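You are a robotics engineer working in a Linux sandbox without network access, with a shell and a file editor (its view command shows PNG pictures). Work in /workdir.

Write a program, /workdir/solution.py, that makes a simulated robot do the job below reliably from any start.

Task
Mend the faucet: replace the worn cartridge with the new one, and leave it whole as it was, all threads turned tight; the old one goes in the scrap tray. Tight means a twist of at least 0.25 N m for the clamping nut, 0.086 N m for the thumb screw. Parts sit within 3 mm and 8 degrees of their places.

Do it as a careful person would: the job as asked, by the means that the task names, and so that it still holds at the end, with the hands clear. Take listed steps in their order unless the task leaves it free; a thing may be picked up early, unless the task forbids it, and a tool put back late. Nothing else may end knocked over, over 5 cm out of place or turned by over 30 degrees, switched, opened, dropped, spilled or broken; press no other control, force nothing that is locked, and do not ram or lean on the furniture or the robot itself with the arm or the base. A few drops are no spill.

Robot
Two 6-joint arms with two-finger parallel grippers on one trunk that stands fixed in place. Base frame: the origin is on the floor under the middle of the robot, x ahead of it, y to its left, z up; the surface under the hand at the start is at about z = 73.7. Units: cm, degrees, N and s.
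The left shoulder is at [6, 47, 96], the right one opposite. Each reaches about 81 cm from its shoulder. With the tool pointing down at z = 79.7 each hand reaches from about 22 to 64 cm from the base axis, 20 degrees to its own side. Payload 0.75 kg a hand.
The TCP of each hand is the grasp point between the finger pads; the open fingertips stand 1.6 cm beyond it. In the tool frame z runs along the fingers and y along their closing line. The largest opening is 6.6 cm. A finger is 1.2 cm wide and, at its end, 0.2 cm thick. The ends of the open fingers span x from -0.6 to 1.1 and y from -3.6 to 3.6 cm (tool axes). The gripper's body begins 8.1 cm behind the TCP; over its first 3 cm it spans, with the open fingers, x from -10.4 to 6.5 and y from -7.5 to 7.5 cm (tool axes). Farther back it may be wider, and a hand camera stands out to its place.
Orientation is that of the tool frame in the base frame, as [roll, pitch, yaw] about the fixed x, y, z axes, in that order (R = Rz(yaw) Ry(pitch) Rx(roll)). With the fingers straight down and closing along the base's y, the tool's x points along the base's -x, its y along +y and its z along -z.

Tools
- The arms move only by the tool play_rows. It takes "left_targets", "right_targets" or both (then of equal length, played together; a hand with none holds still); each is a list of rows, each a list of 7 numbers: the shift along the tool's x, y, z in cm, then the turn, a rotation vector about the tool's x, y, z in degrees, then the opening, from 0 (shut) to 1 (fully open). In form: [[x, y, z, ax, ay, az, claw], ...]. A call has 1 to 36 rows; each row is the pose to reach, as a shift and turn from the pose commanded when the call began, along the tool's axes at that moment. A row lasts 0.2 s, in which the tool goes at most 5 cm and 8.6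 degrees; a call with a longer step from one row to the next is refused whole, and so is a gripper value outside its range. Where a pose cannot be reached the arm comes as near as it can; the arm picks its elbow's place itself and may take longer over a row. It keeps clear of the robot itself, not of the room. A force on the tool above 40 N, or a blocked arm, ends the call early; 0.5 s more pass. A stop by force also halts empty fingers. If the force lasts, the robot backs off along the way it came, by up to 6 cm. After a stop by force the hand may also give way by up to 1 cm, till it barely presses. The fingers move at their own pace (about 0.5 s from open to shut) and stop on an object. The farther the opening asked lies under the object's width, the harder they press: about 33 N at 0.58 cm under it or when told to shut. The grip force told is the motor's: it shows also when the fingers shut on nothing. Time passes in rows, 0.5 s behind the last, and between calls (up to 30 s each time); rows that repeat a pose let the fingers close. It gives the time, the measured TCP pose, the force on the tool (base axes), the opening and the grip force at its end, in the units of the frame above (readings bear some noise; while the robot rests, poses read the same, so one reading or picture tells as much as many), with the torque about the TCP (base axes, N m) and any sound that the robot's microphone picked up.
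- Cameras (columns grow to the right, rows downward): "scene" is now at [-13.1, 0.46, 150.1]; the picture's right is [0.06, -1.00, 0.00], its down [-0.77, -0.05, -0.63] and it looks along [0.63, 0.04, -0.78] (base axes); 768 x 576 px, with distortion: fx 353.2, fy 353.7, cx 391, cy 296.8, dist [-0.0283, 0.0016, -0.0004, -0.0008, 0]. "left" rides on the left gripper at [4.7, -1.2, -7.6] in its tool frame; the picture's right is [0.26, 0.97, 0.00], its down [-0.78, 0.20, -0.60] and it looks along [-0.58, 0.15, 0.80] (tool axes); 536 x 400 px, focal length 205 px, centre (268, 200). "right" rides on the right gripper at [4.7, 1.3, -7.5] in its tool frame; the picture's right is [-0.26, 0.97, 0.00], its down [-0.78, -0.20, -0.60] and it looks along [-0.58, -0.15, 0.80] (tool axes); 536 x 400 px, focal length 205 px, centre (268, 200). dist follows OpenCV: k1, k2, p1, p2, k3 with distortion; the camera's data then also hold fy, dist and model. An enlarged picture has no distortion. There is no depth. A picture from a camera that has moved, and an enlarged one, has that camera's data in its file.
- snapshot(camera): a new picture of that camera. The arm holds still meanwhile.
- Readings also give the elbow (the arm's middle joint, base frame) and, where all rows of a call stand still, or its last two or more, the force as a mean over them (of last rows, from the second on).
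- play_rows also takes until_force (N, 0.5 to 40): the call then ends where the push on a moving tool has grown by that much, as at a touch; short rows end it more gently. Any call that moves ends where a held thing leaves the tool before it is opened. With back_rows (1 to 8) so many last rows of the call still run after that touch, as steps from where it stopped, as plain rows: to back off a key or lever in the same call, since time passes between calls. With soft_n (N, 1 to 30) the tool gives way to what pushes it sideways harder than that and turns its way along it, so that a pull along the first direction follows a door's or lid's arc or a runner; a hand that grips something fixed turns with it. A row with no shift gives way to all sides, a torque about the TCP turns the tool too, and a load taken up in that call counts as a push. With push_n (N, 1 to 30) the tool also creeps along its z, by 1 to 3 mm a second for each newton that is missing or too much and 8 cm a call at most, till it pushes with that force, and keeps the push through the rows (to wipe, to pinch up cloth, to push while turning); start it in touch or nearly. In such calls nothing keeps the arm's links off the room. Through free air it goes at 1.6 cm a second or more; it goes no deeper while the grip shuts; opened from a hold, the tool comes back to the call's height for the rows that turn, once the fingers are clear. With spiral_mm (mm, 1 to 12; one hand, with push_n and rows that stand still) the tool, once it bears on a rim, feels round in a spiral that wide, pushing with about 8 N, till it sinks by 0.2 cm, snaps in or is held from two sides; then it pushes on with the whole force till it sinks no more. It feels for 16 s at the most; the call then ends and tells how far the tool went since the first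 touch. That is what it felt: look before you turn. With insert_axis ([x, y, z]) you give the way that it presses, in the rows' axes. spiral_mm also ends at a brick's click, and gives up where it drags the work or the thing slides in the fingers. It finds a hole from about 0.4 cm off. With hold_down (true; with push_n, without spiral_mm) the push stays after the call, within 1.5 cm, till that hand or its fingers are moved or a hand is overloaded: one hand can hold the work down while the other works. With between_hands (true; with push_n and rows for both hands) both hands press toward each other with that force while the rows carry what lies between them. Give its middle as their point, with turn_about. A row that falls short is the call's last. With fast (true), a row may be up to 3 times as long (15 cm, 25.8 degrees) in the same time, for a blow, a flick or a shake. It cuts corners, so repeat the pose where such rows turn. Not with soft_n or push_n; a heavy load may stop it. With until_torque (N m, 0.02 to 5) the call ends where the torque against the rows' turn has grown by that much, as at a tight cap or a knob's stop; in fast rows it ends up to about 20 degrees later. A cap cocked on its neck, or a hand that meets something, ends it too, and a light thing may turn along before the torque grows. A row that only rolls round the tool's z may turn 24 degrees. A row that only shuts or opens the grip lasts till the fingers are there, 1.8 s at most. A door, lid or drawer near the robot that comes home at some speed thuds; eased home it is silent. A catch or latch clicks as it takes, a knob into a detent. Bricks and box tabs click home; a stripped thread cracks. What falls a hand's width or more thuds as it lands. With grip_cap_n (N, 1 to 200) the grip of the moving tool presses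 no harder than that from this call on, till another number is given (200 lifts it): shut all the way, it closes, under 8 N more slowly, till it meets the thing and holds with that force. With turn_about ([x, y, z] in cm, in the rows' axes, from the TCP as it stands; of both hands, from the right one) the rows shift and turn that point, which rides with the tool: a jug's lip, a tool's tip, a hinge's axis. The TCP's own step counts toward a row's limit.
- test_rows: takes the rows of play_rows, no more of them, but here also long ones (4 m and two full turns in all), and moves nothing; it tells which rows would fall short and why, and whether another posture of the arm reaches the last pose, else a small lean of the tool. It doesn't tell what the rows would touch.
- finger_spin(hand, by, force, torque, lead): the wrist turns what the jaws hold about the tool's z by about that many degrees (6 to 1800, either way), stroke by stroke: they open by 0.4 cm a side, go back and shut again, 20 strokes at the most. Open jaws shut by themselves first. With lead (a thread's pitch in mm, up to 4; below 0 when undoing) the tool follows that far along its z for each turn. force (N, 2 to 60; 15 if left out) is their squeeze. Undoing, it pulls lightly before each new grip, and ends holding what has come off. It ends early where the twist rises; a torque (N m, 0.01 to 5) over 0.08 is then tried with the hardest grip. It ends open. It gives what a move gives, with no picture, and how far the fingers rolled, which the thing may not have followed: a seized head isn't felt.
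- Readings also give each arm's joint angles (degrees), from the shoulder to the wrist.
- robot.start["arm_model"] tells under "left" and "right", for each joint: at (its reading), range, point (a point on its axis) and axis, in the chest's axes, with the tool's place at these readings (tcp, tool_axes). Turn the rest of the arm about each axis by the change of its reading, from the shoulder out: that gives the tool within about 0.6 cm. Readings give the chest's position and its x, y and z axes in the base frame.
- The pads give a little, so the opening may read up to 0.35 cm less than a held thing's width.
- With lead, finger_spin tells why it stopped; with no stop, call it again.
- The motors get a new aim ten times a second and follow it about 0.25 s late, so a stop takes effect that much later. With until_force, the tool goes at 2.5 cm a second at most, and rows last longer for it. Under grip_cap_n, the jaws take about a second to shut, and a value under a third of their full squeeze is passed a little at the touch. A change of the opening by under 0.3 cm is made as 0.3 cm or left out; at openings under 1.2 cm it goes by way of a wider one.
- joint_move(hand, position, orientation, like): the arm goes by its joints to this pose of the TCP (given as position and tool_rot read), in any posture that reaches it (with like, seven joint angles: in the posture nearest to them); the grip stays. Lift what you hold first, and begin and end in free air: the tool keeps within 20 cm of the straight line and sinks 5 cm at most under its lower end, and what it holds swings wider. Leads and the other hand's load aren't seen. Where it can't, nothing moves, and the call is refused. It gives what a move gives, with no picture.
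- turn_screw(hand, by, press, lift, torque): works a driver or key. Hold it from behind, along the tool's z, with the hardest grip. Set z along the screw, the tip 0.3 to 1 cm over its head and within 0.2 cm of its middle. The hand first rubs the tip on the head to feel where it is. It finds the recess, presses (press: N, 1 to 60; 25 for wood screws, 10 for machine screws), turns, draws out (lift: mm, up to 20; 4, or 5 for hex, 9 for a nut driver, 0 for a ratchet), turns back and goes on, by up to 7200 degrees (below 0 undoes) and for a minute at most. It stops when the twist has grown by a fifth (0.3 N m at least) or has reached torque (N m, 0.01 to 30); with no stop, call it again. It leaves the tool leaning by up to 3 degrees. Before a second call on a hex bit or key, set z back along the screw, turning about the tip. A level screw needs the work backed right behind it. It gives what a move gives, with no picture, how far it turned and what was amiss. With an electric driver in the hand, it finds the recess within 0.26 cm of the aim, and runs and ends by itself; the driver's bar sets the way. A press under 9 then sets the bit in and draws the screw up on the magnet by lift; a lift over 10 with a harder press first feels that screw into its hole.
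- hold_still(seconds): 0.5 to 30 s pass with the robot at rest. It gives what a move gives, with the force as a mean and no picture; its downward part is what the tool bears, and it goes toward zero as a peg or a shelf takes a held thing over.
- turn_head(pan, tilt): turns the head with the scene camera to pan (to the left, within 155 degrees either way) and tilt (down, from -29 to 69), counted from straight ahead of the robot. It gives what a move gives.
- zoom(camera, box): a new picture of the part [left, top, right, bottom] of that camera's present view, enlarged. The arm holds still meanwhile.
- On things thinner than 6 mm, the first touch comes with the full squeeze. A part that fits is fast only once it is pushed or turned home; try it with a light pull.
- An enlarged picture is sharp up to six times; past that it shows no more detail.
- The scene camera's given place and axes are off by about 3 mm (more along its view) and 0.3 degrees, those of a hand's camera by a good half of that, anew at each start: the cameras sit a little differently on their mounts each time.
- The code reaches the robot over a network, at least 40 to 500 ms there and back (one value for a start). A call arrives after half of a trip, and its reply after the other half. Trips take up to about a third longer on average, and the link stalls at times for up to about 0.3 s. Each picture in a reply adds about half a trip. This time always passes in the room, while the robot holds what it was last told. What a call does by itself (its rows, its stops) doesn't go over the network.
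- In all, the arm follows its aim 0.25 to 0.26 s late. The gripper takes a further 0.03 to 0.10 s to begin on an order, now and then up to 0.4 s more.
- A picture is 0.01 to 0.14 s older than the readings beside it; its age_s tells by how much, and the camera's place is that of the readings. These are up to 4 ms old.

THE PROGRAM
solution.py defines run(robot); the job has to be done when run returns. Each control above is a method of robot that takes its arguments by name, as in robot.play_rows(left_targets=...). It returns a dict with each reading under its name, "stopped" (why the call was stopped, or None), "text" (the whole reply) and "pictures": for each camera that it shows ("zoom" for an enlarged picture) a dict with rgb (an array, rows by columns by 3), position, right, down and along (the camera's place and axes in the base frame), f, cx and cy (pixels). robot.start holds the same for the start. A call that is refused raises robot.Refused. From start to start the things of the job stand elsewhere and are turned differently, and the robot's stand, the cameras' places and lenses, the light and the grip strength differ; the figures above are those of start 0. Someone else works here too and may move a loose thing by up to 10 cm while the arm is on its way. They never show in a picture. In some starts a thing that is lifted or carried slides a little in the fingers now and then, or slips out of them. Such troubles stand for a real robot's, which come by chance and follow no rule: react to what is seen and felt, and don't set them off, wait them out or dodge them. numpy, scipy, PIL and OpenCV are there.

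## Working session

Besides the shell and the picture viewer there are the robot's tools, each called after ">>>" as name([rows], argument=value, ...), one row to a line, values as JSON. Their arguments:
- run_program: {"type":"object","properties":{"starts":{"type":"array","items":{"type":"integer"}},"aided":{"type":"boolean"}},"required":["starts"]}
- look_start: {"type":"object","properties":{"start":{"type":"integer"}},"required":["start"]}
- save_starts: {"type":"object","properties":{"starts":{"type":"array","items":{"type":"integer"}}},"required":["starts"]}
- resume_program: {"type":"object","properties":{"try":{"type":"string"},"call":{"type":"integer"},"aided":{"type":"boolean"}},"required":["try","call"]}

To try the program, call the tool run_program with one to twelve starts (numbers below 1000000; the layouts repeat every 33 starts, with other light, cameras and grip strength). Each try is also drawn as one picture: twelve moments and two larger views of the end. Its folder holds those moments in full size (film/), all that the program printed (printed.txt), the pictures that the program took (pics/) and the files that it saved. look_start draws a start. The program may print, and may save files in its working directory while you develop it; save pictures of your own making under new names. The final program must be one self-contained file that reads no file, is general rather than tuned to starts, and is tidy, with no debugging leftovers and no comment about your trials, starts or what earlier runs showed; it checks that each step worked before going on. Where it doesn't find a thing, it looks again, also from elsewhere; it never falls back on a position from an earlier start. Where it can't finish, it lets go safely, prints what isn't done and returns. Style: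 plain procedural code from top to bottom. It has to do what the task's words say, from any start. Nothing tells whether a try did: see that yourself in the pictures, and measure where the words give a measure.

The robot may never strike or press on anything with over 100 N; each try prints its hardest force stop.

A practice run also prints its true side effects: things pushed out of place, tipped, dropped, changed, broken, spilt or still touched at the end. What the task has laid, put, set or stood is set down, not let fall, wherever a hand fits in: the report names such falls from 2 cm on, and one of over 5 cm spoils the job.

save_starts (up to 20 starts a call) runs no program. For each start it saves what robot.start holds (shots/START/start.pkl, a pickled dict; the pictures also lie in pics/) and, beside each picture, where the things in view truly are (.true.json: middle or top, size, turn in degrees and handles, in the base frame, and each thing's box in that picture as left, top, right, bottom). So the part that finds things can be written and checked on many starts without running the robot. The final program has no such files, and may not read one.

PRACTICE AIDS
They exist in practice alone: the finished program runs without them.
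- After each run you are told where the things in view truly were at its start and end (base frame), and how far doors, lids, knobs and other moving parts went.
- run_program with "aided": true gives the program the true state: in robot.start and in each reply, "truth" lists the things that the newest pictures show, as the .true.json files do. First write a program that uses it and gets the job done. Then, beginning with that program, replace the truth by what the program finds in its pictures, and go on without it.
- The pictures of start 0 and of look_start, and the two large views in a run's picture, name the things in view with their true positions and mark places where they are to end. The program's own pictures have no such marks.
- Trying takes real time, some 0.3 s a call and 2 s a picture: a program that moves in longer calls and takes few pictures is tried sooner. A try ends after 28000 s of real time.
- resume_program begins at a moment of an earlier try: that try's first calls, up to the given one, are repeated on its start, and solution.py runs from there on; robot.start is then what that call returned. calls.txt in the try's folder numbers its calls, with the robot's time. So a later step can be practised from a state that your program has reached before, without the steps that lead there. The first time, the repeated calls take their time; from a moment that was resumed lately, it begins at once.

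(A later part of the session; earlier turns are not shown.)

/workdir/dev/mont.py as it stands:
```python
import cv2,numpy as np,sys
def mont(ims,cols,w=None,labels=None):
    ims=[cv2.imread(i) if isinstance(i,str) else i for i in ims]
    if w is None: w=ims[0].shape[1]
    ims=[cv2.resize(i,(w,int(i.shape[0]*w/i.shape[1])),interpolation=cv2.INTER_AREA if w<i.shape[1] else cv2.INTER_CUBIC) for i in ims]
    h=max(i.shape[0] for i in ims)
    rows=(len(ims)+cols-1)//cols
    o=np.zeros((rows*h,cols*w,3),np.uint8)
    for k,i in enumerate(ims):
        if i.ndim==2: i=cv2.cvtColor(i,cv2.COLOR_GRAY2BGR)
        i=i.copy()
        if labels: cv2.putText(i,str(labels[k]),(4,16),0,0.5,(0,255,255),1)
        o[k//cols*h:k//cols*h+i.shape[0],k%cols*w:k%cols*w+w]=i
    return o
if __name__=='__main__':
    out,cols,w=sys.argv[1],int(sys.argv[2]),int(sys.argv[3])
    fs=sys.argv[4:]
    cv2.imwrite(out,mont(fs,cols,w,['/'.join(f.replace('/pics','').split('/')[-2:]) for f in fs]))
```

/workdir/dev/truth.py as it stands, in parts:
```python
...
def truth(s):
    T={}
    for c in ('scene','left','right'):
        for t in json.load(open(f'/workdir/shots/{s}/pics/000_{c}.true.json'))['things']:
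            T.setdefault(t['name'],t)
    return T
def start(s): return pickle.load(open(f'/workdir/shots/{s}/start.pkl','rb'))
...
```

```bash
cd /workdir && cat dev/models.py && cat tmp/D.json && cat dev/lib0.py && cat dev/kin.py && cat dev/dl.py dev/truth.py
```

```text
D=dict(t0=0.1,hcy=0.55,hcz=0.2,sx=7.5,sy=10,sz=6.0,rz=3.5,rx=10,ry0=6,ry1=10,scx=8.8,scr=0.4,fr=2.95,fz=6.35,br=2.5,bz=13.4,
 cr=1.8,cri=1.55,cz=14.7,sw=0.45,sn=0.28,slz=13.8,floor=12.6,hr=0.35,hd=0.7,
 kr=1.5,kh=3.3,nr=0.95,nh=4.5,st=0.5,kt=6.6,kho=0.2,lw=0.4,ln=0.22,l0=1.3,l1=2.1,lr=1.8,
 nutr=2.18,nuth=2.5,nutc=0.12,nuti=1.05,
 dr=2.5,dh=3.5,dc=1.0,di=1.2,
 hubr=1.9,hubh=2.4,hubc=0.15,dotx=-1.1,doty=0.6,dotr=0.2,hubi=0.25,hy=0.8,hx=8.5,hz0=1.85,hz1=3.1,ht=0.5,
 tr=0.88,th=1.3,tc=0.1,tl=1.2,
 spy=1.6,spx=11,spz0=10.2,spz1=11.2)
def build(D):
    g=type('o',(),D); M={}
    M['stand']=[box((-g.sx,g.sx),(-g.sy,g.sy),(g.rz,g.sz),.4),box((-g.rx,g.rx),(g.ry0,g.ry1),(g.t0,g.rz),.4),box((-g.rx,g.rx),(-g.ry1,-g.ry0),(g.t0,g.rz),.4),
      lathe([(g.fr,g.sz),(g.fr,g.fz)],[1],.3),lathe([(g.br,g.fz+.2),(g.br,g.bz)],[1],.3),
      solid([[x,y,z+dz] for x,z in((-2,g.spz0),(-g.spx,g.spz1)) for y in(-g.spy,g.spy) for dz in(0,-1.6)],[segment([-3,y,g.spz0-.5],[-10,y,g.spz1-.6],.4) for y in(-g.spy,g.spy)])]
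    M['collar']=[lathe([(g.cr,g.bz),(g.cr,g.cz)]),mark(g.cri,g.cz)]
    M['cart']=[lathe([(g.kr,0),(g.kr,g.kh)]),lathe([(g.nr,g.kh),(g.nr,g.nh)]),box((-g.st,g.st),(-g.st,g.st),(g.nh,g.kt),.12),mark(g.kho,g.kt),
      box((-g.lw,g.lw),(-g.lr,-1.3),(g.l0,g.l1),.12),box((-g.ln,g.ln),(1.3,g.lr),(g.l0,g.l1),.12)]
    M['nut']=[lathe([(g.nutr,0),(g.nutr,g.nuth-g.nutc),(g.nutr-g.nutc,g.nuth)],[0,2]),mark(g.nuti,g.nuth)]
    M['dome']=[lathe([(g.dr,0)]+[(g.dr-g.dc+g.dc*np.cos(a),g.dh-g.dc+g.dc*np.sin(a)) for a in np.linspace(0,np.pi/2,16)],[0]),mark(g.di,g.dh)]
    a=np.degrees(np.arctan2(g.hz1-g.hz0,g.hx-1.7)); l=np.hypot(g.hz1-g.hz0,g.hx-1.7)
    M['lever']=[lathe([(g.hubr,0),(g.hubr,g.hubh-g.hubc),(g.hubr-g.hubc,g.hubh)]),mark(g.dotr,g.hubh,g.dotx,g.doty),mark(g.dotr,g.hubh,g.dotx,-g.doty),mark(g.hubi,g.hubh),
      solid([[x,y,z+dz] for x,z in((-1.7,g.hz0),(-g.hx,g.hz1)) for y,dz in((-g.hy,-g.hcz),(g.hy,-g.hcz),(g.hcy,0),(-g.hcy,0),(g.hcy,-.6),(-g.hcy,-.6))],[segment([-1.7,y,g.hz0+dz],[-g.hx,y,g.hz1+dz],.3) for y,dz in((-g.hy,-g.hcz),(g.hy,-g.hcz),(g.hcy,0),(-g.hcy,0))])]
    M['screw']=[lathe([(g.tr,0),(g.tr,g.th-g.tc),(g.tr-g.tc,g.th)],[0,2],.12),lathe([(.2,-g.tl),(.2,0)],[0])]
    return M
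def lifted(shape,z):
    out=[]
    for p in shape:
        q=dict(p); q['corners']=p['corners']+[0,0,z]; q['edges']=p['edges']+[0,0,z,0,0,0]; q['profile']=[(r,h+z) for r,h in p['profile']]
        if p['planes'] is not None: q['planes']=p['planes']-np.outer(p['planes'][:,2]*z,[0,0,0,1])
        out.append(q)
    return out
def fingers(w):
    return [solid([[x,s*(w/2+y),z] for x,y,z in [(-.65,-.03,1.65),(.68,-.03,1.65),(-.65,.3,1.65),(.68,.3,1.65),(2.1,-.03,-4.3),(-2.1,-.03,-4.3),(2.1,3,-4.3),(-2.1,3,-4.3)]]) for s in(-1,1)]+\
           [solid([[x,s*(w/2+y),z] for x in(-3,3) for y in (.6,3.2) for z in(-4.3,-8)]) for s in(-1,1)]
def draw(p,items,scale=2,gain=1.3):
    im=cv2.resize(cv2.convertScaleAbs(p['rgb'][:,:,::-1],alpha=gain),None,fx=scale,fy=scale,interpolation=cv2.INTER_CUBIC)
    for shape,pose,covers,col in items:
        e=outline(p,shape,pose,covers)
        for u in project(p,apply(pose,e[:,:3])): cv2.circle(im,tuple(int(round(x*16)) for x in (u*scale-.5)),16,col,-1,cv2.LINE_AA,4)
    return im
def drawhull(im,p,shape,pose,scale=2):
    for s in shape:
        if len(s['corners']): cv2.polylines(im,[cv2.convexHull((project(p,apply(pose,s['corners']))*scale).astype(np.int32))],True,(255,255,0),1)
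def readpose(r,h): return frame(r[h+'_position'],Rotation.from_euler('xyz',r[h+'_tool_rot'],degrees=True).as_matrix())
{"t0": 0.09704391694512339, "hcy": 0.5972604962983636, "hcz": 0.30028585255920914, "sx": 7.502739999999999, "sy": 10.00274, "sz": 6.128219490568889, "rz": 3.5859984620204632, "rx": 9.909209877809445, "ry0": 6.021013823956936, "ry1": 10.003041200459311, "scx": 8.80274, "scr": 0.40274, "fr": 2.859249975073748, "fz": 6.65546092392627, "br": 2.566669493428514, "bz": 13.394517429348006, "cr": 1.8356755165184413, "cri": 1.5454172911824389, "cz": 14.557503703955545, "sw": 0.45274, "sn": 0.28274, "slz": 13.80274, "floor": 12.602739999999999, "hr": 0.35273999999999994, "hd": 0.7027399999999999, "kr": 1.5109170969893422, "kh": 3.1662532631122033, "nr": 1.0035626566764269, "nh": 4.292924289802914, "st": 0.49113979558847626, "kt": 6.6, "kho": 0.21120324252201014, "lw": 0.41878963322585255, "ln": 0.31442674549200195, "l0": 1.244569866962232, "l1": 1.9766426521879674, "lr": 1.829721670681334, "nutr": 2.227915071957638, "nuth": 2.4839372629932797, "nutc": 0.12669286558805712, "nuti": 1.1061509140823311, "dr": 2.5618501536900786, "dh": 3.610163003512901, "dc": 0.9833668494287907, "di": 1.2315741142876944, "hubr": 1.9644024046721944, "hubh": 2.4064127430491746, "hubc": 0.21557318617077847, "dotx": -1.2077806097614607, "doty": 0.6048634849123106, "dotr": 0.1816530610126973, "hubi": 0.25273999999999996, "hy": 0.9148051224499237, "hx": 8.464567278829302, "hz0": 1.8908528549565227, "hz1": 3.0459573296805775, "ht": 0.5563954244028125, "tr": 0.8811463399399762, "th": 1.3131351242472056, "tc": 0.07584188489351115, "tl": 1.2027400000000001, "spy": 1.579225681482285, "spx": 11.00274, "spz0": 10.48727392754262, "spz1": 10.890675113040249, "zd": 13.40274, "zl": 17.251504438355024,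 "zk": 12.602739999999999, "zn": 13.71274794774819}import numpy as np, cv2, pickle, time
from scipy.spatial.transform import Rotation as Rot
np.set_printoptions(precision=2,suppress=True,linewidth=200)
S={}
LOG=[]
def init(robot):
    S['robot']=robot; S['last']=robot.start; S['claw']={h:(1.0 if robot.start[h+'_grip_width']>6.4 else robot.start[h+'_grip_width']/6.6) for h in('left','right')}
    LOG.clear()
def call(name,**kw):
    r=getattr(S['robot'],name)(**kw)
    if 'left_position' in r: S['last']=r
    LOG.append((name,kw,{k:v for k,v in r.items() if k!='pictures'},{c:{k:v for k,v in p.items() if k!='rgb'} for c,p in r.get('pictures',{}).items()}))
    return r
def save(): pickle.dump(LOG,open('log.pkl','wb'))
def pose(h,r=None):
    r=r or S['last']
    return np.array(r[h+'_position'],float),Rot.from_euler('xyz',r[h+'_tool_rot'],degrees=True).as_matrix()
def down(yaw): return Rot.from_euler('xyz',[180,0,180+yaw],degrees=True).as_matrix()
def rv(R): return Rot.from_matrix(R).as_rotvec(degrees=True)
def rm(v): return Rot.from_rotvec(v,degrees=True).as_matrix()
def step(h,dp=(0,0,0),dw=(0,0,0),claw=None,speed=3.,hold=0,n=None,**kw):
    p,R=pose(h)
    if claw is not None: S['claw'][h]=claw
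    d=R.T@np.array(dp,float); w=R.T@np.array(dw,float)
    n=n or int(max(1,np.ceil(np.linalg.norm(d)/speed),np.ceil(np.linalg.norm(w)/8)))
    rows=[[*(d*k/n),*(w*k/n),S['claw'][h]] for k in range(1,n+1)]
    rows+= [rows[-1]]*hold
    return call('play_rows',**{h+'_targets':[[float(x) for x in r] for r in rows]},**kw)
def goto(h,p,R,it=1,**kw):
    for i in range(it):
        p0,R0=pose(h)
        r=step(h,np.array(p)-p0,rv(R@R0.T),**kw)
    return r
def thing(name,r=None):
    for t in (r or S['last']).get('truth',[]):
        if t['name']==name: return t
def proj(c,P):
    d=np.array(P)-c['position']; z=d@c['along']
    return np.array([c['cx']+c['f']*(d@c['right'])/z,c['cy']+c.get('fy',c['f'])*(d@c['down'])/z])
def zoom_at(cam,c,P,k=6):
    u=proj(c,P); H,W=c['rgb'].shape[:2]; w,h=W/k/2,H/k/2
    u=np.clip(u,[w,h],[W-w,H-h])
    return call('zoom',camera=cam,box=[int(round(x)) for x in (u[0]-w,u[1]-h,u[0]+w,u[1]+h)])
def show(h,tag=''):
    r=S['last']; p,R=pose(h)
    extra=[l for l in r['text'].split('\n') if not l.startswith(('t:','left_','right_','chest','head pan','left joints','right joints'))]
    print(len(LOG),tag,'t',r['t'],p,rv(R@down(0).T),'F',r.get(h+'_mean force',r[h+'_force']),'T',r[h+'_torque'],'w',r[h+'_grip_width'],r[h+'_grasp_force'],r['stopped'] or '',extra or '')
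def tr(*names,r=None):
    for n in names:
        t=thing(n,r)
        if t: print('     true',n,t['centre'],t.get('yaw'),t.get('tilt'),t.get('foot_top_z'),t.get('size'))
def run(robot):
    init(robot)
    try: main(robot)
    finally: save()
def roll(h,a,dz=0,rate=20,**kw):
    n=int(np.ceil(abs(a)/rate))
    return call('play_rows',**{h+'_targets':[[0,0,dz*k/n,0,0,a*k/n,S['claw'][h]] for k in range(1,n+1)]},**kw)
def jm(h,p,R):
    return call('joint_move',hand=h,position=[float(x) for x in p],orientation=[float(x) for x in Rot.from_matrix(R).as_euler('xyz',degrees=True)])
def alltr():
    for t in S['last'].get('truth',[]):
        if 'tilt' in t and t['name'] not in('leaflet','scrap tray','drilled block'): tr(t['name'])
JOINTS=[0,1,3,4,5,6]
def arm_chain(start,h):
    m=start['arm_model'][h]; c=np.array(start['chest position'])
    return dict(at=np.array(m['at'])[JOINTS],lim=np.array(m['range'])[JOINTS],point=np.array(m['point'])[JOINTS]+c,
                axis=np.array([np.array(m['axis'][j])/np.linalg.norm(m['axis'][j]) for j in JOINTS]),tcp=np.array(m['tcp'])+c,R=Rot.from_matrix(np.array(m['tool_axes']).T).as_matrix())
def rod(a,th):
    K=np.array([[0,-a[2],a[1]],[a[2],0,-a[0]],[-a[1],a[0],0]]); return np.eye(3)+np.sin(th)*K+(1-np.cos(th))*K@K
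def fk(A,q):
    R=np.eye(3);t=np.zeros(3);ax=[];pt=[]
    for a,p,d in zip(A['axis'],A['point'],np.radians(q-A['at'])):
        ax.append(R@a);pt.append(R@p+t)
        Q=rod(a,d); t=t+R@(p-Q@p); R=R@Q
    p=R@A['tcp']+t; ax=np.array(ax)
    return p,R@A['R'],np.vstack([np.cross(ax,p-np.array(pt)).T,ax.T])
def ik(A,p,R,q):
    q=np.array(q,float)
    for i in range(30):
        p0,R0,J=fk(A,q); e=np.r_[p-p0,Rot.from_matrix(R@R0.T).as_rotvec()]
        if np.abs(e).max()<1e-5: break
        q=q+np.degrees(np.clip(np.linalg.solve(J,e),-.3,.3))
    return q
import glob,pickle,json,os,sys,cv2,numpy as np
sys.path.insert(0,'/workdir/dev')
from mont import mont
np.set_printoptions(precision=2,suppress=True,linewidth=200)
def load(run):
    """name -> picture with readings"""
    run=run if run.startswith('/') else '/workdir/runs/'+run
    L=pickle.load(open(run+'/log.pkl','rb')); out=[];last=None;truth={}
    for i,(name,kw,r,pics) in enumerate(L):
        if 'left_position' in r: last=r
        for t in r.get('truth',[]) or []: truth[t['name']]=t
        for c,p in pics.items(): out.append(dict(p,cam=kw.get('camera'),read=last,truth=dict(truth),call=i+1))
    files=[f for f in sorted(glob.glob(run+'/pics/*.png'),key=lambda f:int(os.path.basename(f).split('_')[0]))][-len(out):]
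    res={}
    for f,p in zip(files,out):
        p['file']=f; res[int(os.path.basename(f).split('_')[0])]=p
    return res
def rgb(p):
    if 'rgb' not in p: p['rgb']=cv2.imread(p['file'])[:,:,::-1].copy()
    return p
import json,glob,pickle,sys
def truth(s):
    T={}
    for c in ('scene','left','right'):
        for t in json.load(open(f'/workdir/shots/{s}/pics/000_{c}.true.json'))['things']:
            T.setdefault(t['name'],t)
    return T
def start(s): return pickle.load(open(f'/workdir/shots/{s}/start.pkl','rb'))
if __name__=='__main__':
  for s in range(33):
    T=truth(s); d=start(s)
    print(s,d['left_position'],d['right_position'],d['head pan, tilt'],d['pictures']['scene']['position'])
    for k,t in sorted(T.items()):
        if k=='scrap': continue
        print('    ',k,t.get('centre',t.get('top')),t['size'],t['yaw'],t.get('foot_top_z'))
```

```bash
cd /workdir && cat dev/e4.py; cat dev/e5.py; cat runs/011_start0/calls.txt | head -180 | awk 'NR%4==1' | cut -c1-150; ls runs/011_start0 runs/011_start0/film; python3 - <<'E'
import sys; sys.path.insert(0,'dev')
from truth import *
import json
for k,t in truth(0).items(): print(json.dumps(t))
E
```

```text
def main(robot):
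    f=np.array([38.8,14.0,73.7])
    sc=call('snapshot',camera='scene')['pictures']['scene']
    c=call('snapshot',camera='left')['pictures']['left']
    step('left',[0,0,-5.9],speed=1); show('left')
    roll('left',90); show('left','back')
    for i in range(14):
        step('left',claw=0); show('left','shut')
        roll('left',-180,rate=12); show('left','turn'); tr('clamping nut')
        step('left',[0,0,1.6]); show('left','pull'); tr('clamping nut')
        if thing('clamping nut')['centre'][2]>88.6+1.0: break
        step('left',[0,0,-1.52])
        step('left',claw=1)
        roll('left',180)
    step('left',[0,0,7],speed=.5); show('left'); alltr()
    call('snapshot',camera='left')
    zoom_at('scene',sc,f+[0,0,19],6)
    jm('left',[38,45,100],down(-6)); 
    jm('left',[38,45,82],down(-6)); show('left'); tr('clamping nut')
    step('left',[0,0,-8],speed=.5,until_force=8); show('left'); tr('clamping nut')
    step('left',claw=1); show('left'); tr('clamping nut')
    step('left',[0,0,5]); call('snapshot',camera='left');zoom_at('scene',sc,[38,45,75],8)
    step('left',[0,0,18])
    jm('left',f+[0,0,25],down(-6)); show('left')
    goto('left',f+[0,0,22],down(-6),it=2); show('left')
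    call('snapshot',camera='left')
    zoom_at('left',c,c['position']+c['along']*10-c['down']*3,3)
    zoom_at('scene',sc,f+[0,0,16],8)
    step('left',[0,0,-4.6],speed=1); show('left')
    step('left',claw=0); show('left','cart'); tr('worn cartridge')
    zoom_at('left',c,c['position']+c['along']*10-c['down']*2,2.5)
    step('left',[0,0,8],speed=.5); show('left');  tr('worn cartridge')
    call('snapshot',camera='left')
    zoom_at('scene',sc,f+[0,0,19],6)
    jm('left',[32,52,100],down(-6)); 
    jm('left',[32,52,84],down(-6)); show('left'); tr('worn cartridge')
    step('left',[0,0,-8],speed=.5,until_force=8); show('left'); tr('worn cartridge')
    step('left',claw=1); show('left'); tr('worn cartridge')
    step('left',[0,0,23])
    jm('left',f+[0,0,25],down(-6)); show('left')
    goto('left',f+[0,0,20],down(-6),it=2); show('left')
    c=call('snapshot',camera='left')['pictures']['left']
    zoom_at('left',c,f+[0,0,14],3)
    jm('left',f+[5,0,20],down(-6)); show('left')
    c=call('snapshot',camera='left')['pictures']['left']
    zoom_at('left',c,f+[0,0,14],3)
    jm('left',[29,7,88],down(-6)); show('left')
    c=call('snapshot',camera='left')['pictures']['left']
    zoom_at('left',c,[24.6,6.8,77],4)
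    step('left',[0,0,18])
    jm('left',[32,45,108],down(-6)); 
    zoom_at('scene',sc,f+[0,0,13],10)
    zoom_at('scene',sc,[32,52,77],10)
def main(robot):
    A=arm_chain(robot.start,'left')
    print(fk(A,A['at'])[:2],pose('left'))
    call('joint_move',hand='right',position=[30,-40,112],orientation=[180,0,180])
    p,R=np.array([39,14,101.]),down(0)
    jm('left',p,R); show('left')
    q0=ik(A,p,R,np.array(S['last']['left_joint angles'])[JOINTS]); out=[]
    for j in range(6):
        for d in [.3,.6,.9,1.2,1.5,1.2,.9,.6,.3,0,-.3,-.6,-.9,-1.2,-1.5,-1.2,-.9,-.6,-.3,0,2,0,-2,0]:
            q=q0.copy(); q[j]+=d
            p1,R1,_=fk(A,q)
            r=call('play_rows',left_targets=[[*map(float,R.T@(p1-p)),*map(float,rv(R.T@R1)),1]]*4); p,R=p1,R1
            out.append((j,d,q,{k:v for k,v in r.items() if k.startswith('left')}))
    pickle.dump((A,out),open('id.pkl','wb'))
1 2.0 s joint_move
5 5.3 s snapshot
9 12.7 s play_rows
13 17.6 s play_rows
17 23.9 s play_rows
21 33.0 s play_rows
25 38.6 s play_rows
29 44.9 s play_rows
33 53.1 s play_rows
37 58.3 s play_rows
41 64.6 s play_rows
45 72.7 s play_rows
49 77.0 s joint_move
53 80.1 s joint_move
57 88.8 s joint_move
61 93.2 s play_rows
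65 97.7 s joint_move
69 104.7 s play_rows
73 108.4 s joint_move
77 110.5 s zoom
81 118.5 s snapshot
85 125.0 s play_rows
89 127.9 s zoom
93 133.1 s play_rows
97 134.5 s play_rows
101 138.4 s play_rows
105 145.2 s play_rows
109 154.7 s play_rows
113 160.8 s play_rows
117 167.7 s play_rows
121 177.2 s play_rows
125 183.2 s play_rows
129 190.0 s play_rows
133 199.5 s play_rows
137 205.4 s play_rows
141 214.9 s play_rows
145 219.3 s joint_move
149 225.3 s snapshot
153 229.9 s play_rows
157 231.3 s zoom
161 238.3 s play_rows
165 242.1 s joint_move
169 250.2 s joint_move
173 252.3 s zoom
177 255.6 s joint_move
runs/011_start0:
calls.txt
film
film.png
log.pkl
pics
printed.txt
solution.py

runs/011_start0/film:
00_69s.png
01_83s.png
02_96s.png
03_108s.png
04_120s.png
05_135s.png
06_144s.png
07_166s.png
08_188s.png
09_211s.png
10_238s.png
11_260s.png
{"name": "new cartridge", "centre": [24.6, 6.8, 77.0], "size": [3.6, 3.0, 6.6], "yaw": -55.0, "tilt": 0, "foot_top_z": [73.7, 80.3], "box": [368, 360, 382, 382]}
{"name": "faucet lever", "centre": [35.5, 14.4, 92.4], "size": [3.8, 10.4, 3.1], "yaw": -96.0, "tilt": 0, "foot_top_z": [90.8, 94.0], "box": [331, 267, 355, 303]}
{"name": "dome shroud", "centre": [38.8, 14.0, 88.8], "size": [5.0, 5.0, 3.5], "yaw": -96.0, "tilt": 0, "foot_top_z": [87.1, 90.6], "box": [335, 277, 359, 300]}
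{"name": "thumb screw", "centre": [38.8, 14.0, 93.4], "size": [1.8, 1.8, 2.5], "yaw": -96.0, "tilt": 0, "foot_top_z": [92.1, 94.6], "box": [341, 266, 349, 276]}
{"name": "scrap", "top": [33.6, -10.4, 74.1], "size": [12.4, 9.4], "yaw": 138.0}
{"name": "scrap tray", "centre": [33.6, -10.4, 75.1], "size": [13.0, 10.0, 2.8], "yaw": 138.0, "tilt": 0, "foot_top_z": [73.7, 76.5], "box": [416, 315, 479, 374]}
{"name": "leaflet", "centre": [58.4, -4.1, 86.9], "size": [42.0, 19.3, 26.5], "yaw": -107.0, "tilt": 0, "foot_top_z": [73.7, 100.2], "box": [345, 168, 511, 317]}
{"name": "drilled block", "centre": [26.0, 35.5, 74.8], "size": [7.0, 4.5, 2.2], "yaw": -96.0, "tilt": 0, "foot_top_z": [73.7, 75.9], "box": [237, 349, 275, 374]}
```

View /workdir/start0/pics/000_scene.png

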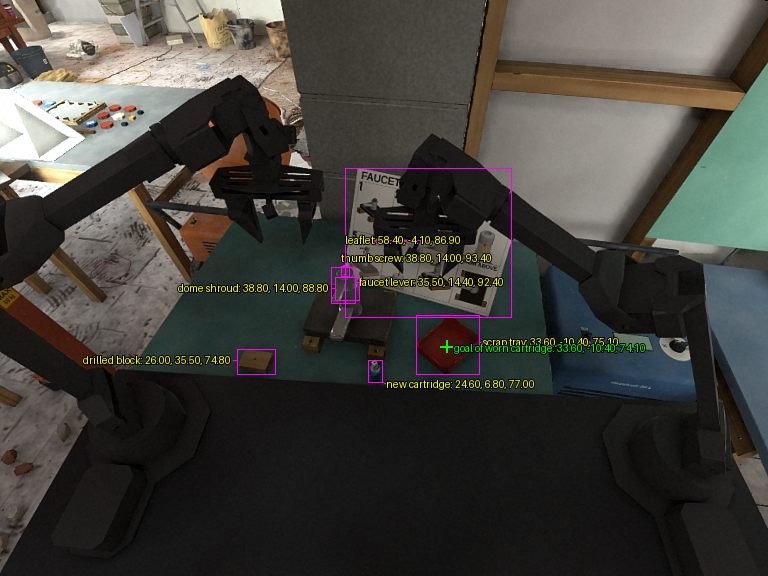

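```bash
cd /workdir && ls runs/003_start0/pics runs/007_start0/pics runs/008_start0/pics runs/009_start0/pics runs/010_start0/pics runs/011_start0/pics | grep -v json | tr '\n' ' '; python3 dev/mont.py tmp/a.png 4 480 $(ls runs/003_start0/pics/*.png | head -12)
```

```text
runs/003_start0/pics: 000_left.png 000_right.png 000_scene.png 003_scene.png 004_zoom.png 005_zoom.png 006_zoom.png 007_zoom.png 008_zoom.png 009_zoom.png 010_zoom.png 011_zoom.png 012_zoom.png  runs/007_start0/pics: 000_left.png 000_right.png 000_scene.png 002_scene.png 007_left.png 008_zoom.png 009_zoom.png 015_left.png 016_zoom.png 017_zoom.png 051_left.png 052_zoom.png 053_zoom.png 055_left.png 056_zoom.png 057_zoom.png  runs/008_start0/pics: 000_left.png 000_right.png 000_scene.png 002_scene.png 008_left.png 009_zoom.png 010_zoom.png 013_zoom.png 014_zoom.png  runs/009_start0/pics: 000_left.png 000_right.png 000_scene.png 002_scene.png 005_left.png 012_zoom.png 114_zoom.png 115_zoom.png  runs/010_start0/pics: 059_scene.png 061_left.png 063_zoom.png 064_zoom.png 074_zoom.png 079_left.png 080_zoom.png 088_left.png 089_zoom.png 095_zoom.png 096_zoom.png 101_left.png 102_zoom.png 109_left.png 110_zoom.png 116_left.png 117_zoom.png 118_zoom.png  runs/011_start0/pics: 123_scene.png 124_left.png 174_left.png 175_zoom.png 182_left.png 183_zoom.png 188_left.png 189_zoom.png 190_zoom.png 193_zoom.png 196_left.png 197_zoom.png 207_left.png 208_zoom.png 210_left.png 211_zoom.png 213_left.png 214_zoom.png 217_zoom.png 218_zoom.png 
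```

View /workdir/tmp/a.png

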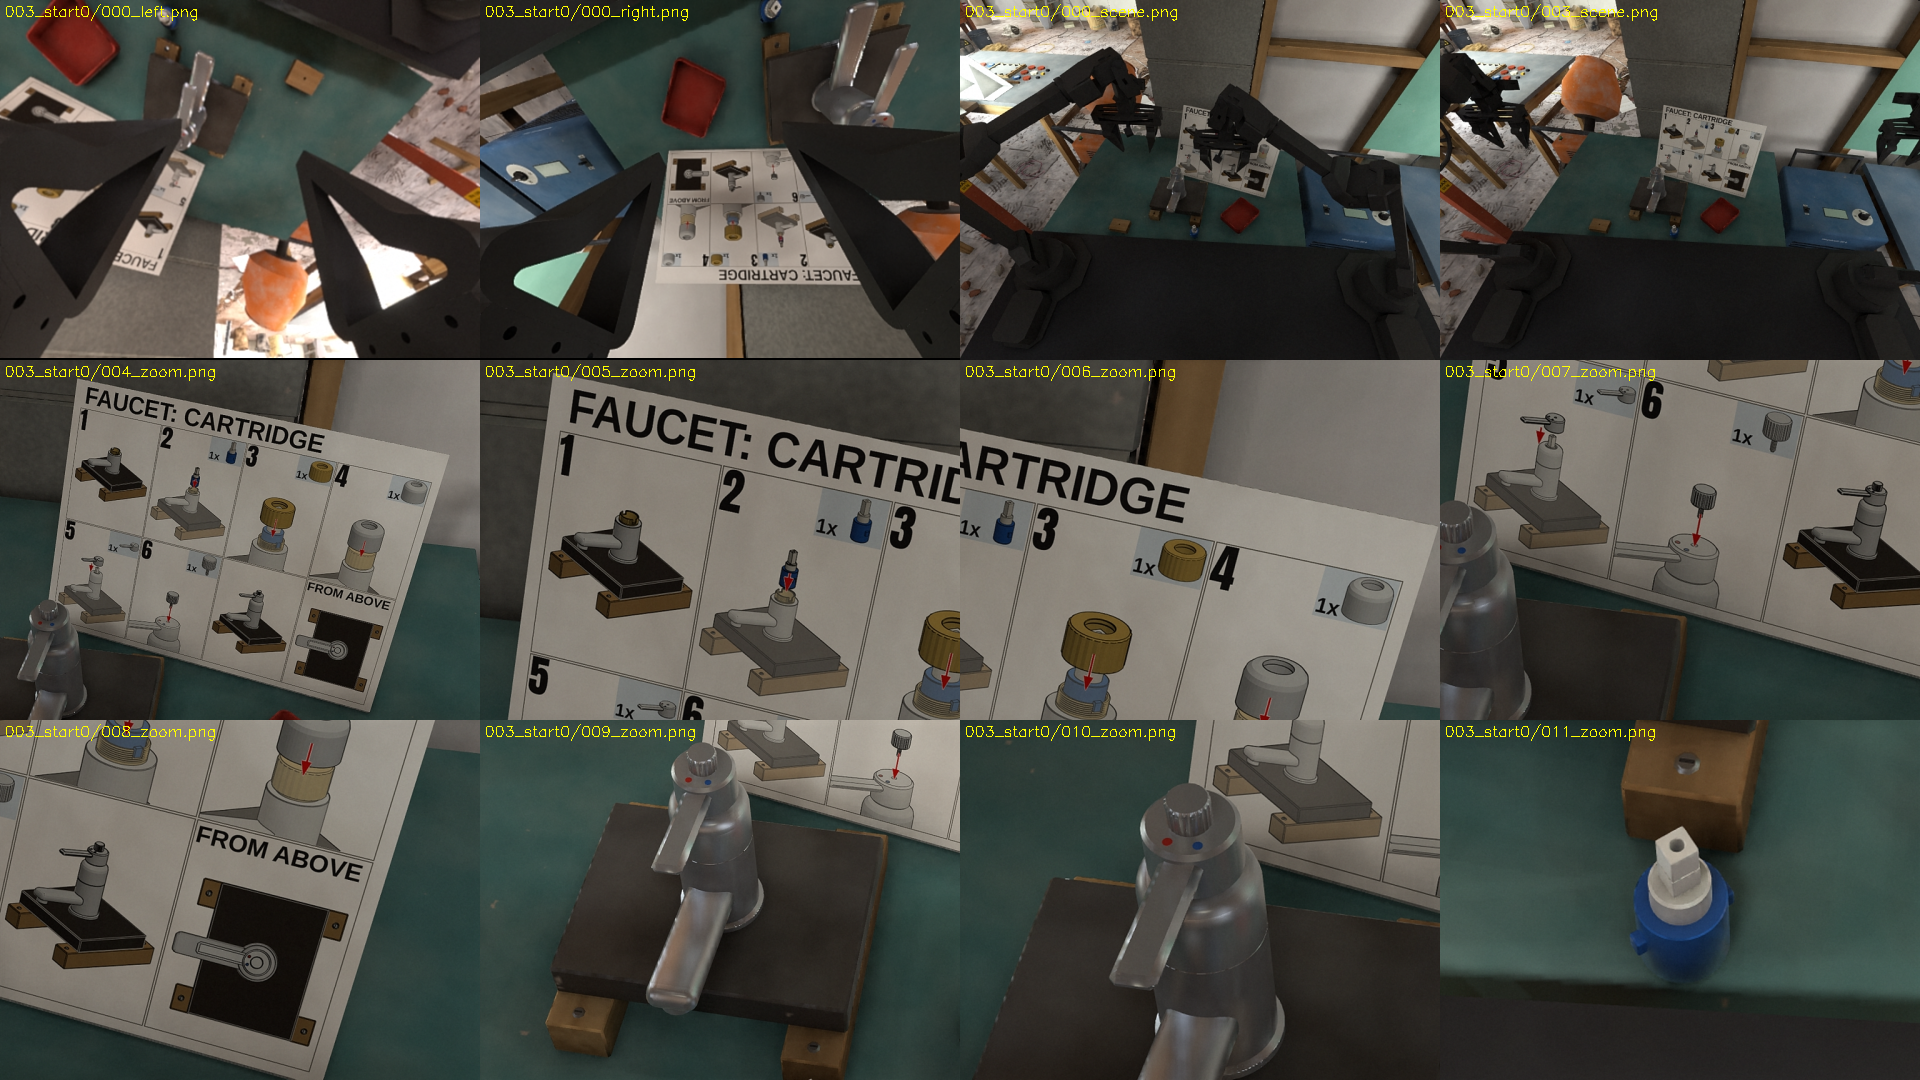

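```bash
cd /workdir && python3 - <<'E'
import sys,os; sys.path.insert(0,'dev')
from truth import *
import numpy as np
np.set_printoptions(precision=1,suppress=True,linewidth=200)
d=start(0); 
for h in ('left','right'):
  for k,v in d['arm_model'][h].items(): print(k,v)
print([k for k in d]); print({k:v for k,v in d['pictures']['scene'].items() if k!='rgb'}); print({k:v for k,v in d['pictures']['left'].items() if k!='rgb'})
for s in sorted(int(x) for x in os.listdir('shots')):
    T=truth(s)
    f=T.get('dome shroud') or T.get('thumb screw')
    if not f: print(s,'nofaucet'); continue
    c=np.array(f['centre'][:2]); a=np.radians(f['yaw']+90); R=np.array([[np.cos(a),np.sin(a)],[-np.sin(a),np.cos(a)]])
    L=T['leaflet']; b=np.radians(L['yaw']+90); RL=np.array([[np.cos(b),np.sin(b)],[-np.sin(b),np.cos(b)]])
    g=lambda n: RL@(np.array(T[n]['centre'][:2])-L['centre'][:2]) if n in T else None
    print(s,c,'psi',f['yaw']+90,'dL %.0f dR %.0f'%(np.hypot(*(c-[6,47])),np.hypot(*(c-[6,-47]))),'leaf',R@(np.array(L['centre'][:2])-c),L['yaw']-f['yaw'],L['size'],'in leaf frame: faucet',g(f['name']),'tray',g('scrap tray'),'cart',g('new cartridge'))
E
```

```text
at [49.15, -0.2, 0.01, 76.6, 0.16, 104.44, 49.02]
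range [[-175.0, 175.0], [-104.0, 70.0], [0.0, 0.0], [2.0, 178.0], [-175.0, 175.0], [-105.0, 126.0], [-175.0, 175.0]]
point [[6.0, 47.0, -4.81], [6.0, 47.0, 0.0], [6.0, 47.0, 0.0], [9.83, 42.57, 30.02], [22.54, 27.87, 34.72], [28.9, 20.52, 37.07], [28.78, 20.62, 26.6]]
axis [[0.0, 0.0, -1.0], [0.7564, 0.6541, 0.0], [0.0, 0.0, 0.0], [0.7564, 0.6541, 0.0], [-0.6358, 0.7352, -0.2351], [0.7568, 0.6536, -0.0026], [0.0116, -0.0094, 0.9999]]
slides [False, False, False, False, False, False, False]
tcp [28.68, 20.7, 17.1]
tool_axes [[-0.9999, 0.002, 0.0108], [0.0021, 1.0, 0.0093], [-0.0108, 0.0094, -0.9999]]
at [62.81, 34.65, 0.0, 35.24, 0.23, 111.17, 62.52]
range [[-175.0, 175.0], [-104.0, 70.0], [0.0, 0.0], [2.0, 178.0], [-175.0, 175.0], [-105.0, 126.0], [-175.0, 175.0]]
point [[6.0, -47.0, -4.8], [6.0, -47.0, 0.0], [6.0, -47.0, 0.0], [16.03, -27.47, 21.29], [24.62, -10.77, 28.17], [28.91, -2.41, 31.61], [28.78, -2.57, 21.14]]
axis [[0.0, 0.0, 1.0], [-0.8895, 0.457, 0.0], [0.0, 0.0, 0.0], [-0.8895, 0.457, 0.0], [0.4291, 0.8352, 0.3439], [-0.8901, 0.4557, 0.0038], [-0.0118, -0.0146, -0.9998]]
slides [False, False, False, False, False, False, False]
tcp [28.68, -2.71, 11.64]
tool_axes [[-0.9999, -0.0057, 0.0111], [-0.0058, 0.9999, -0.0145], [-0.011, -0.0146, -0.9998]]
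['stopped', 'text', 't', 'left_position', 'left_tool_rot', 'left_force', 'left_torque', 'left_grip_width', 'left_grasp_force', 'left_joint angles', 'left_elbow', 'right_position', 'right_tool_rot', 'right_force', 'right_torque', 'right_grip_width', 'right_grasp_force', 'right_joint angles', 'right_elbow', 'chest position', 'chest axes', 'head pan, tilt', 'pictures', 'arm_model']
{'position': array([-13.1,   0.5, 150.1]), 'right': array([ 0.1, -1. ,  0. ]), 'down': array([-0.8, -0. , -0.6]), 'along': array([ 0.6,  0. , -0.8]), 'f': 353.2, 'cx': 391.0, 'cy': 296.8, 'fy': 353.7, 'dist': array([-0.,  0., -0., -0.,  0.]), 'model': 'radial', 'age_s': 0.031}
{'position': array([ 24.1,  19.3, 120.7]), 'right': array([-0.3,  1. ,  0. ]), 'down': array([0.8, 0.2, 0.6]), 'along': array([ 0.6,  0.2, -0.8]), 'f': 204.6, 'cx': 268.0, 'cy': 200.0, 'age_s': 0.026}
0 [38.8 14. ] psi -6.0 dL 47 dR 69 leaf [ 21.4 -16. ] -11.0 [42.0, 19.3, 26.5] in leaf frame: faucet [-24.   11.6] tray [-21.9 -13.3] cart [-35.5   0.5]
1 [38.6 15.8] psi 0.0 dL 45 dR 71 leaf [23.5 -9.7] -3.0 [42.0, 19.3, 26.5] in leaf frame: faucet [-24.    8.5] tray [-24.4 -23.6] cart [-30.5 -14.7]Traceback (most recent call last):
  File "<stdin>", line 14, in <module>
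KeyError: 'leaflet'
```

View /workdir/runs/011_start0/film.png

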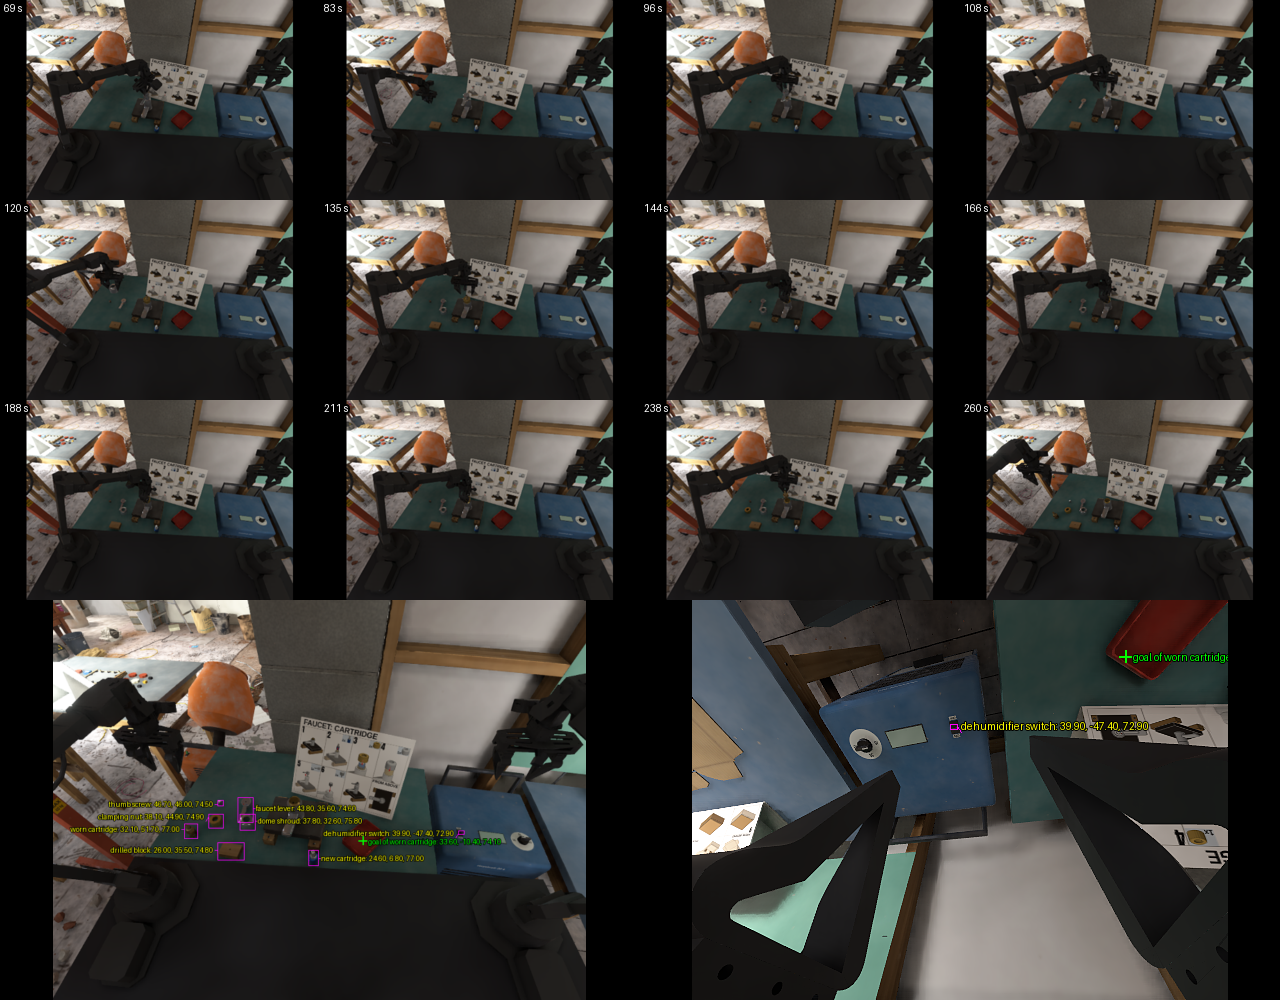

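```bash
cd /workdir && python3 - <<'E'
import sys,os; sys.path.insert(0,'dev')
from truth import *
import numpy as np
np.set_printoptions(precision=0,suppress=True,linewidth=200)
for s in sorted(int(x) for x in os.listdir('shots')):
    T=truth(s)
    f=T.get('dome shroud') or T.get('thumb screw')
    if not f: print(s,'nofaucet'); continue
    c=np.array(f['centre'][:2]); a=np.radians(f['yaw']+90); R=np.array([[np.cos(a),np.sin(a)],[-np.sin(a),np.cos(a)]])
    o=''
    if 'leaflet' in T:
      L=T['leaflet']; b=np.radians(L['yaw']+90); RL=np.array([[np.cos(b),np.sin(b)],[-np.sin(b),np.cos(b)]])
      g=lambda n: RL@(np.array(T[n]['centre'][:2])-L['centre'][:2]) if n in T else None
      o='leaf %s %.0f f%s t%s c%s'%(R@(np.array(L['centre'][:2])-c),L['yaw']-f['yaw'],g(f['name']),g('scrap tray'),g('new cartridge'))
    if s<33 or np.hypot(*(c-[6,47]))>53: print(s,c,'%.0f'%(f['yaw']+90),'L%.0f R%.0f'%(np.hypot(*(c-[6,47])),np.hypot(*(c-[6,-47]))),o)
E
```

```text
0 [39. 14.] -6 L47 R69 leaf [ 21. -16.] -11 f[-24.  12.] t[-22. -13.] c[-36.   1.]
1 [39. 16.] 0 L45 R71 leaf [ 24. -10.] -3 f[-24.   8.] t[-24. -24.] c[-30. -15.]
2 [40.  8.] -2 L52 R65 
3 [39. 16.] 43 L45 R71 leaf [ 20. -16.] -10 f[-23.  12.] tNone c[-43.   4.]
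4 [46. -2.] -36 L64 R61 leaf [ 20. -10.] 1 f[-20.  10.] t[-23. -18.] c[-15.  -2.]
5 [45. 15.] 10 L50 R74 
6 [46. 10.] -14 L55 R70 
7 [38. 19.] 3 L43 R74 leaf [ 25. -23.] 2 f[-24.  24.] t[-28.  -8.] c[-30.  10.]
8 [42. 14.] -5 L48 R71 leaf [ 24. -22.] -2 f[-24.  21.] t[-25. -11.] c[-17.   3.]
9 [41. 15.] 3 L48 R71 
10 [42.  4.] -12 L56 R63 leaf [ 21. -16.] 1 f[-20.  16.] t[-23. -16.] c[-27.  -4.]
11 [40. 13.] 1 L49 R69 leaf [ 22. -18.] -13 f[-26.  13.] t[-20. -19.] c[-19.  -4.]
12 [48. 19.] -2 L50 R79 
13 [38. 13.] -4 L46 R68 leaf [ 27. -15.] 6 f[-25.  17.] t[-30. -14.] c[-27.   4.]
14 [49. 18.] -10 L52 R78 
15 [42. 14.] 14 L49 R71 
16 [46. 16.] -11 L51 R74 
17 [44. 14.] 0 L50 R72 leaf [ 20. -24.] -6 f[-22.  22.] t[-21. -11.] c[-35.  11.]
18 [42. 19.] -2 L45 R75 
19 [38. 10.] 5 L49 R65 leaf [ 24. -12.] -5 f[-25.  10.] t[-24. -22.] c[-31.  -6.]
20 [43. 26.] 0 L43 R82 
21 [42.  7.] 3 L54 R65 
22 [40. 15.] 4 L47 R71 
23 [39. 26.] 10 L39 R80 
24 [40. 10.] 8 L50 R67 
25 [40. 17.] -1 L45 R72 leaf [ 24. -21.] 1 f[-24.  21.] t[-26. -11.] c[-41.  14.]
26 [38. 23.] 7 L40 R77 
27 [40. 12.] 34 L49 R68 
28 [37. 29.] 6 L36 R82 
29 [44. 16.] 10 L49 R73 
30 [36. 22.] 2 L39 R75 
31 [39.  9.] -9 L50 R65 leaf [ 25. -11.] 2 f[-25.  12.] t[-28. -20.] c[-37.   1.]
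32 [41. 13.] -6 L49 R69 leaf [ 25. -21.] 2 f[-24.  22.] t[-31.  -7.] c[-20.   6.]
36 [45.  9.] -2 L55 R68 
39 [45.  5.] -14 L57 R65 
43 [42.  4.] -12 L56 R63 leaf [ 21. -16.] 1 f[-20.  16.] t[-23. -16.] c[-27.  -4.]
46 [43.  8.] -4 L53 R66 
48 [55.  6.] -31 L64 R73 leaf [ 21. -24.] -13 f[-26.  18.] t[-24. -10.] c[-20.   4.]
52 [44.  5.] 5 L56 R65 
58 [54. -2.] -46 L69 R66 leaf [ 24. -21.] 1 f[-24.  21.] t[-26. -11.] c[-41.  14.]
64 [43.  4.] -9 L57 R63 
69 [45.  9.] -2 L55 R68 leaf [ 20. -16.] -10 f[-23.  12.] t[-19. -20.] c[-43.   4.]
70 [46. -2.] -36 L64 R61 leaf [ 20. -10.] 1 f[-20.  10.] t[-23. -18.] c[-15.  -2.]
102 [45.  9.] -2 L55 R68 leaf [ 20. -16.] -10 f[-23.  12.] t[-19. -20.] c[-43.   4.]
103 [46. -2.] -36 L64 R61 leaf [ 20. -10.] 1 f[-20.  10.] t[-23. -18.] c[-15.  -2.]
136 [46. -2.] -36 L64 R61 leaf [ 20. -10.] 1 f[-20.  10.] t[-23. -18.] c[-15.  -2.]
169 [46. -2.] -36 L64 R61 leaf [ 20. -10.] 1 f[-20.  10.] t[-23. -18.] c[-15.  -2.]
202 [46. -2.] -36 L64 R61 leaf [ 20. -10.] 1 f[-20.  10.] t[-23. -18.] c[-15.  -2.]
1000 [42.  4.] -12 L56 R63 leaf [ 21. -16.] 1 f[-20.  16.] t[-23. -16.] c[-27.  -4.]
```

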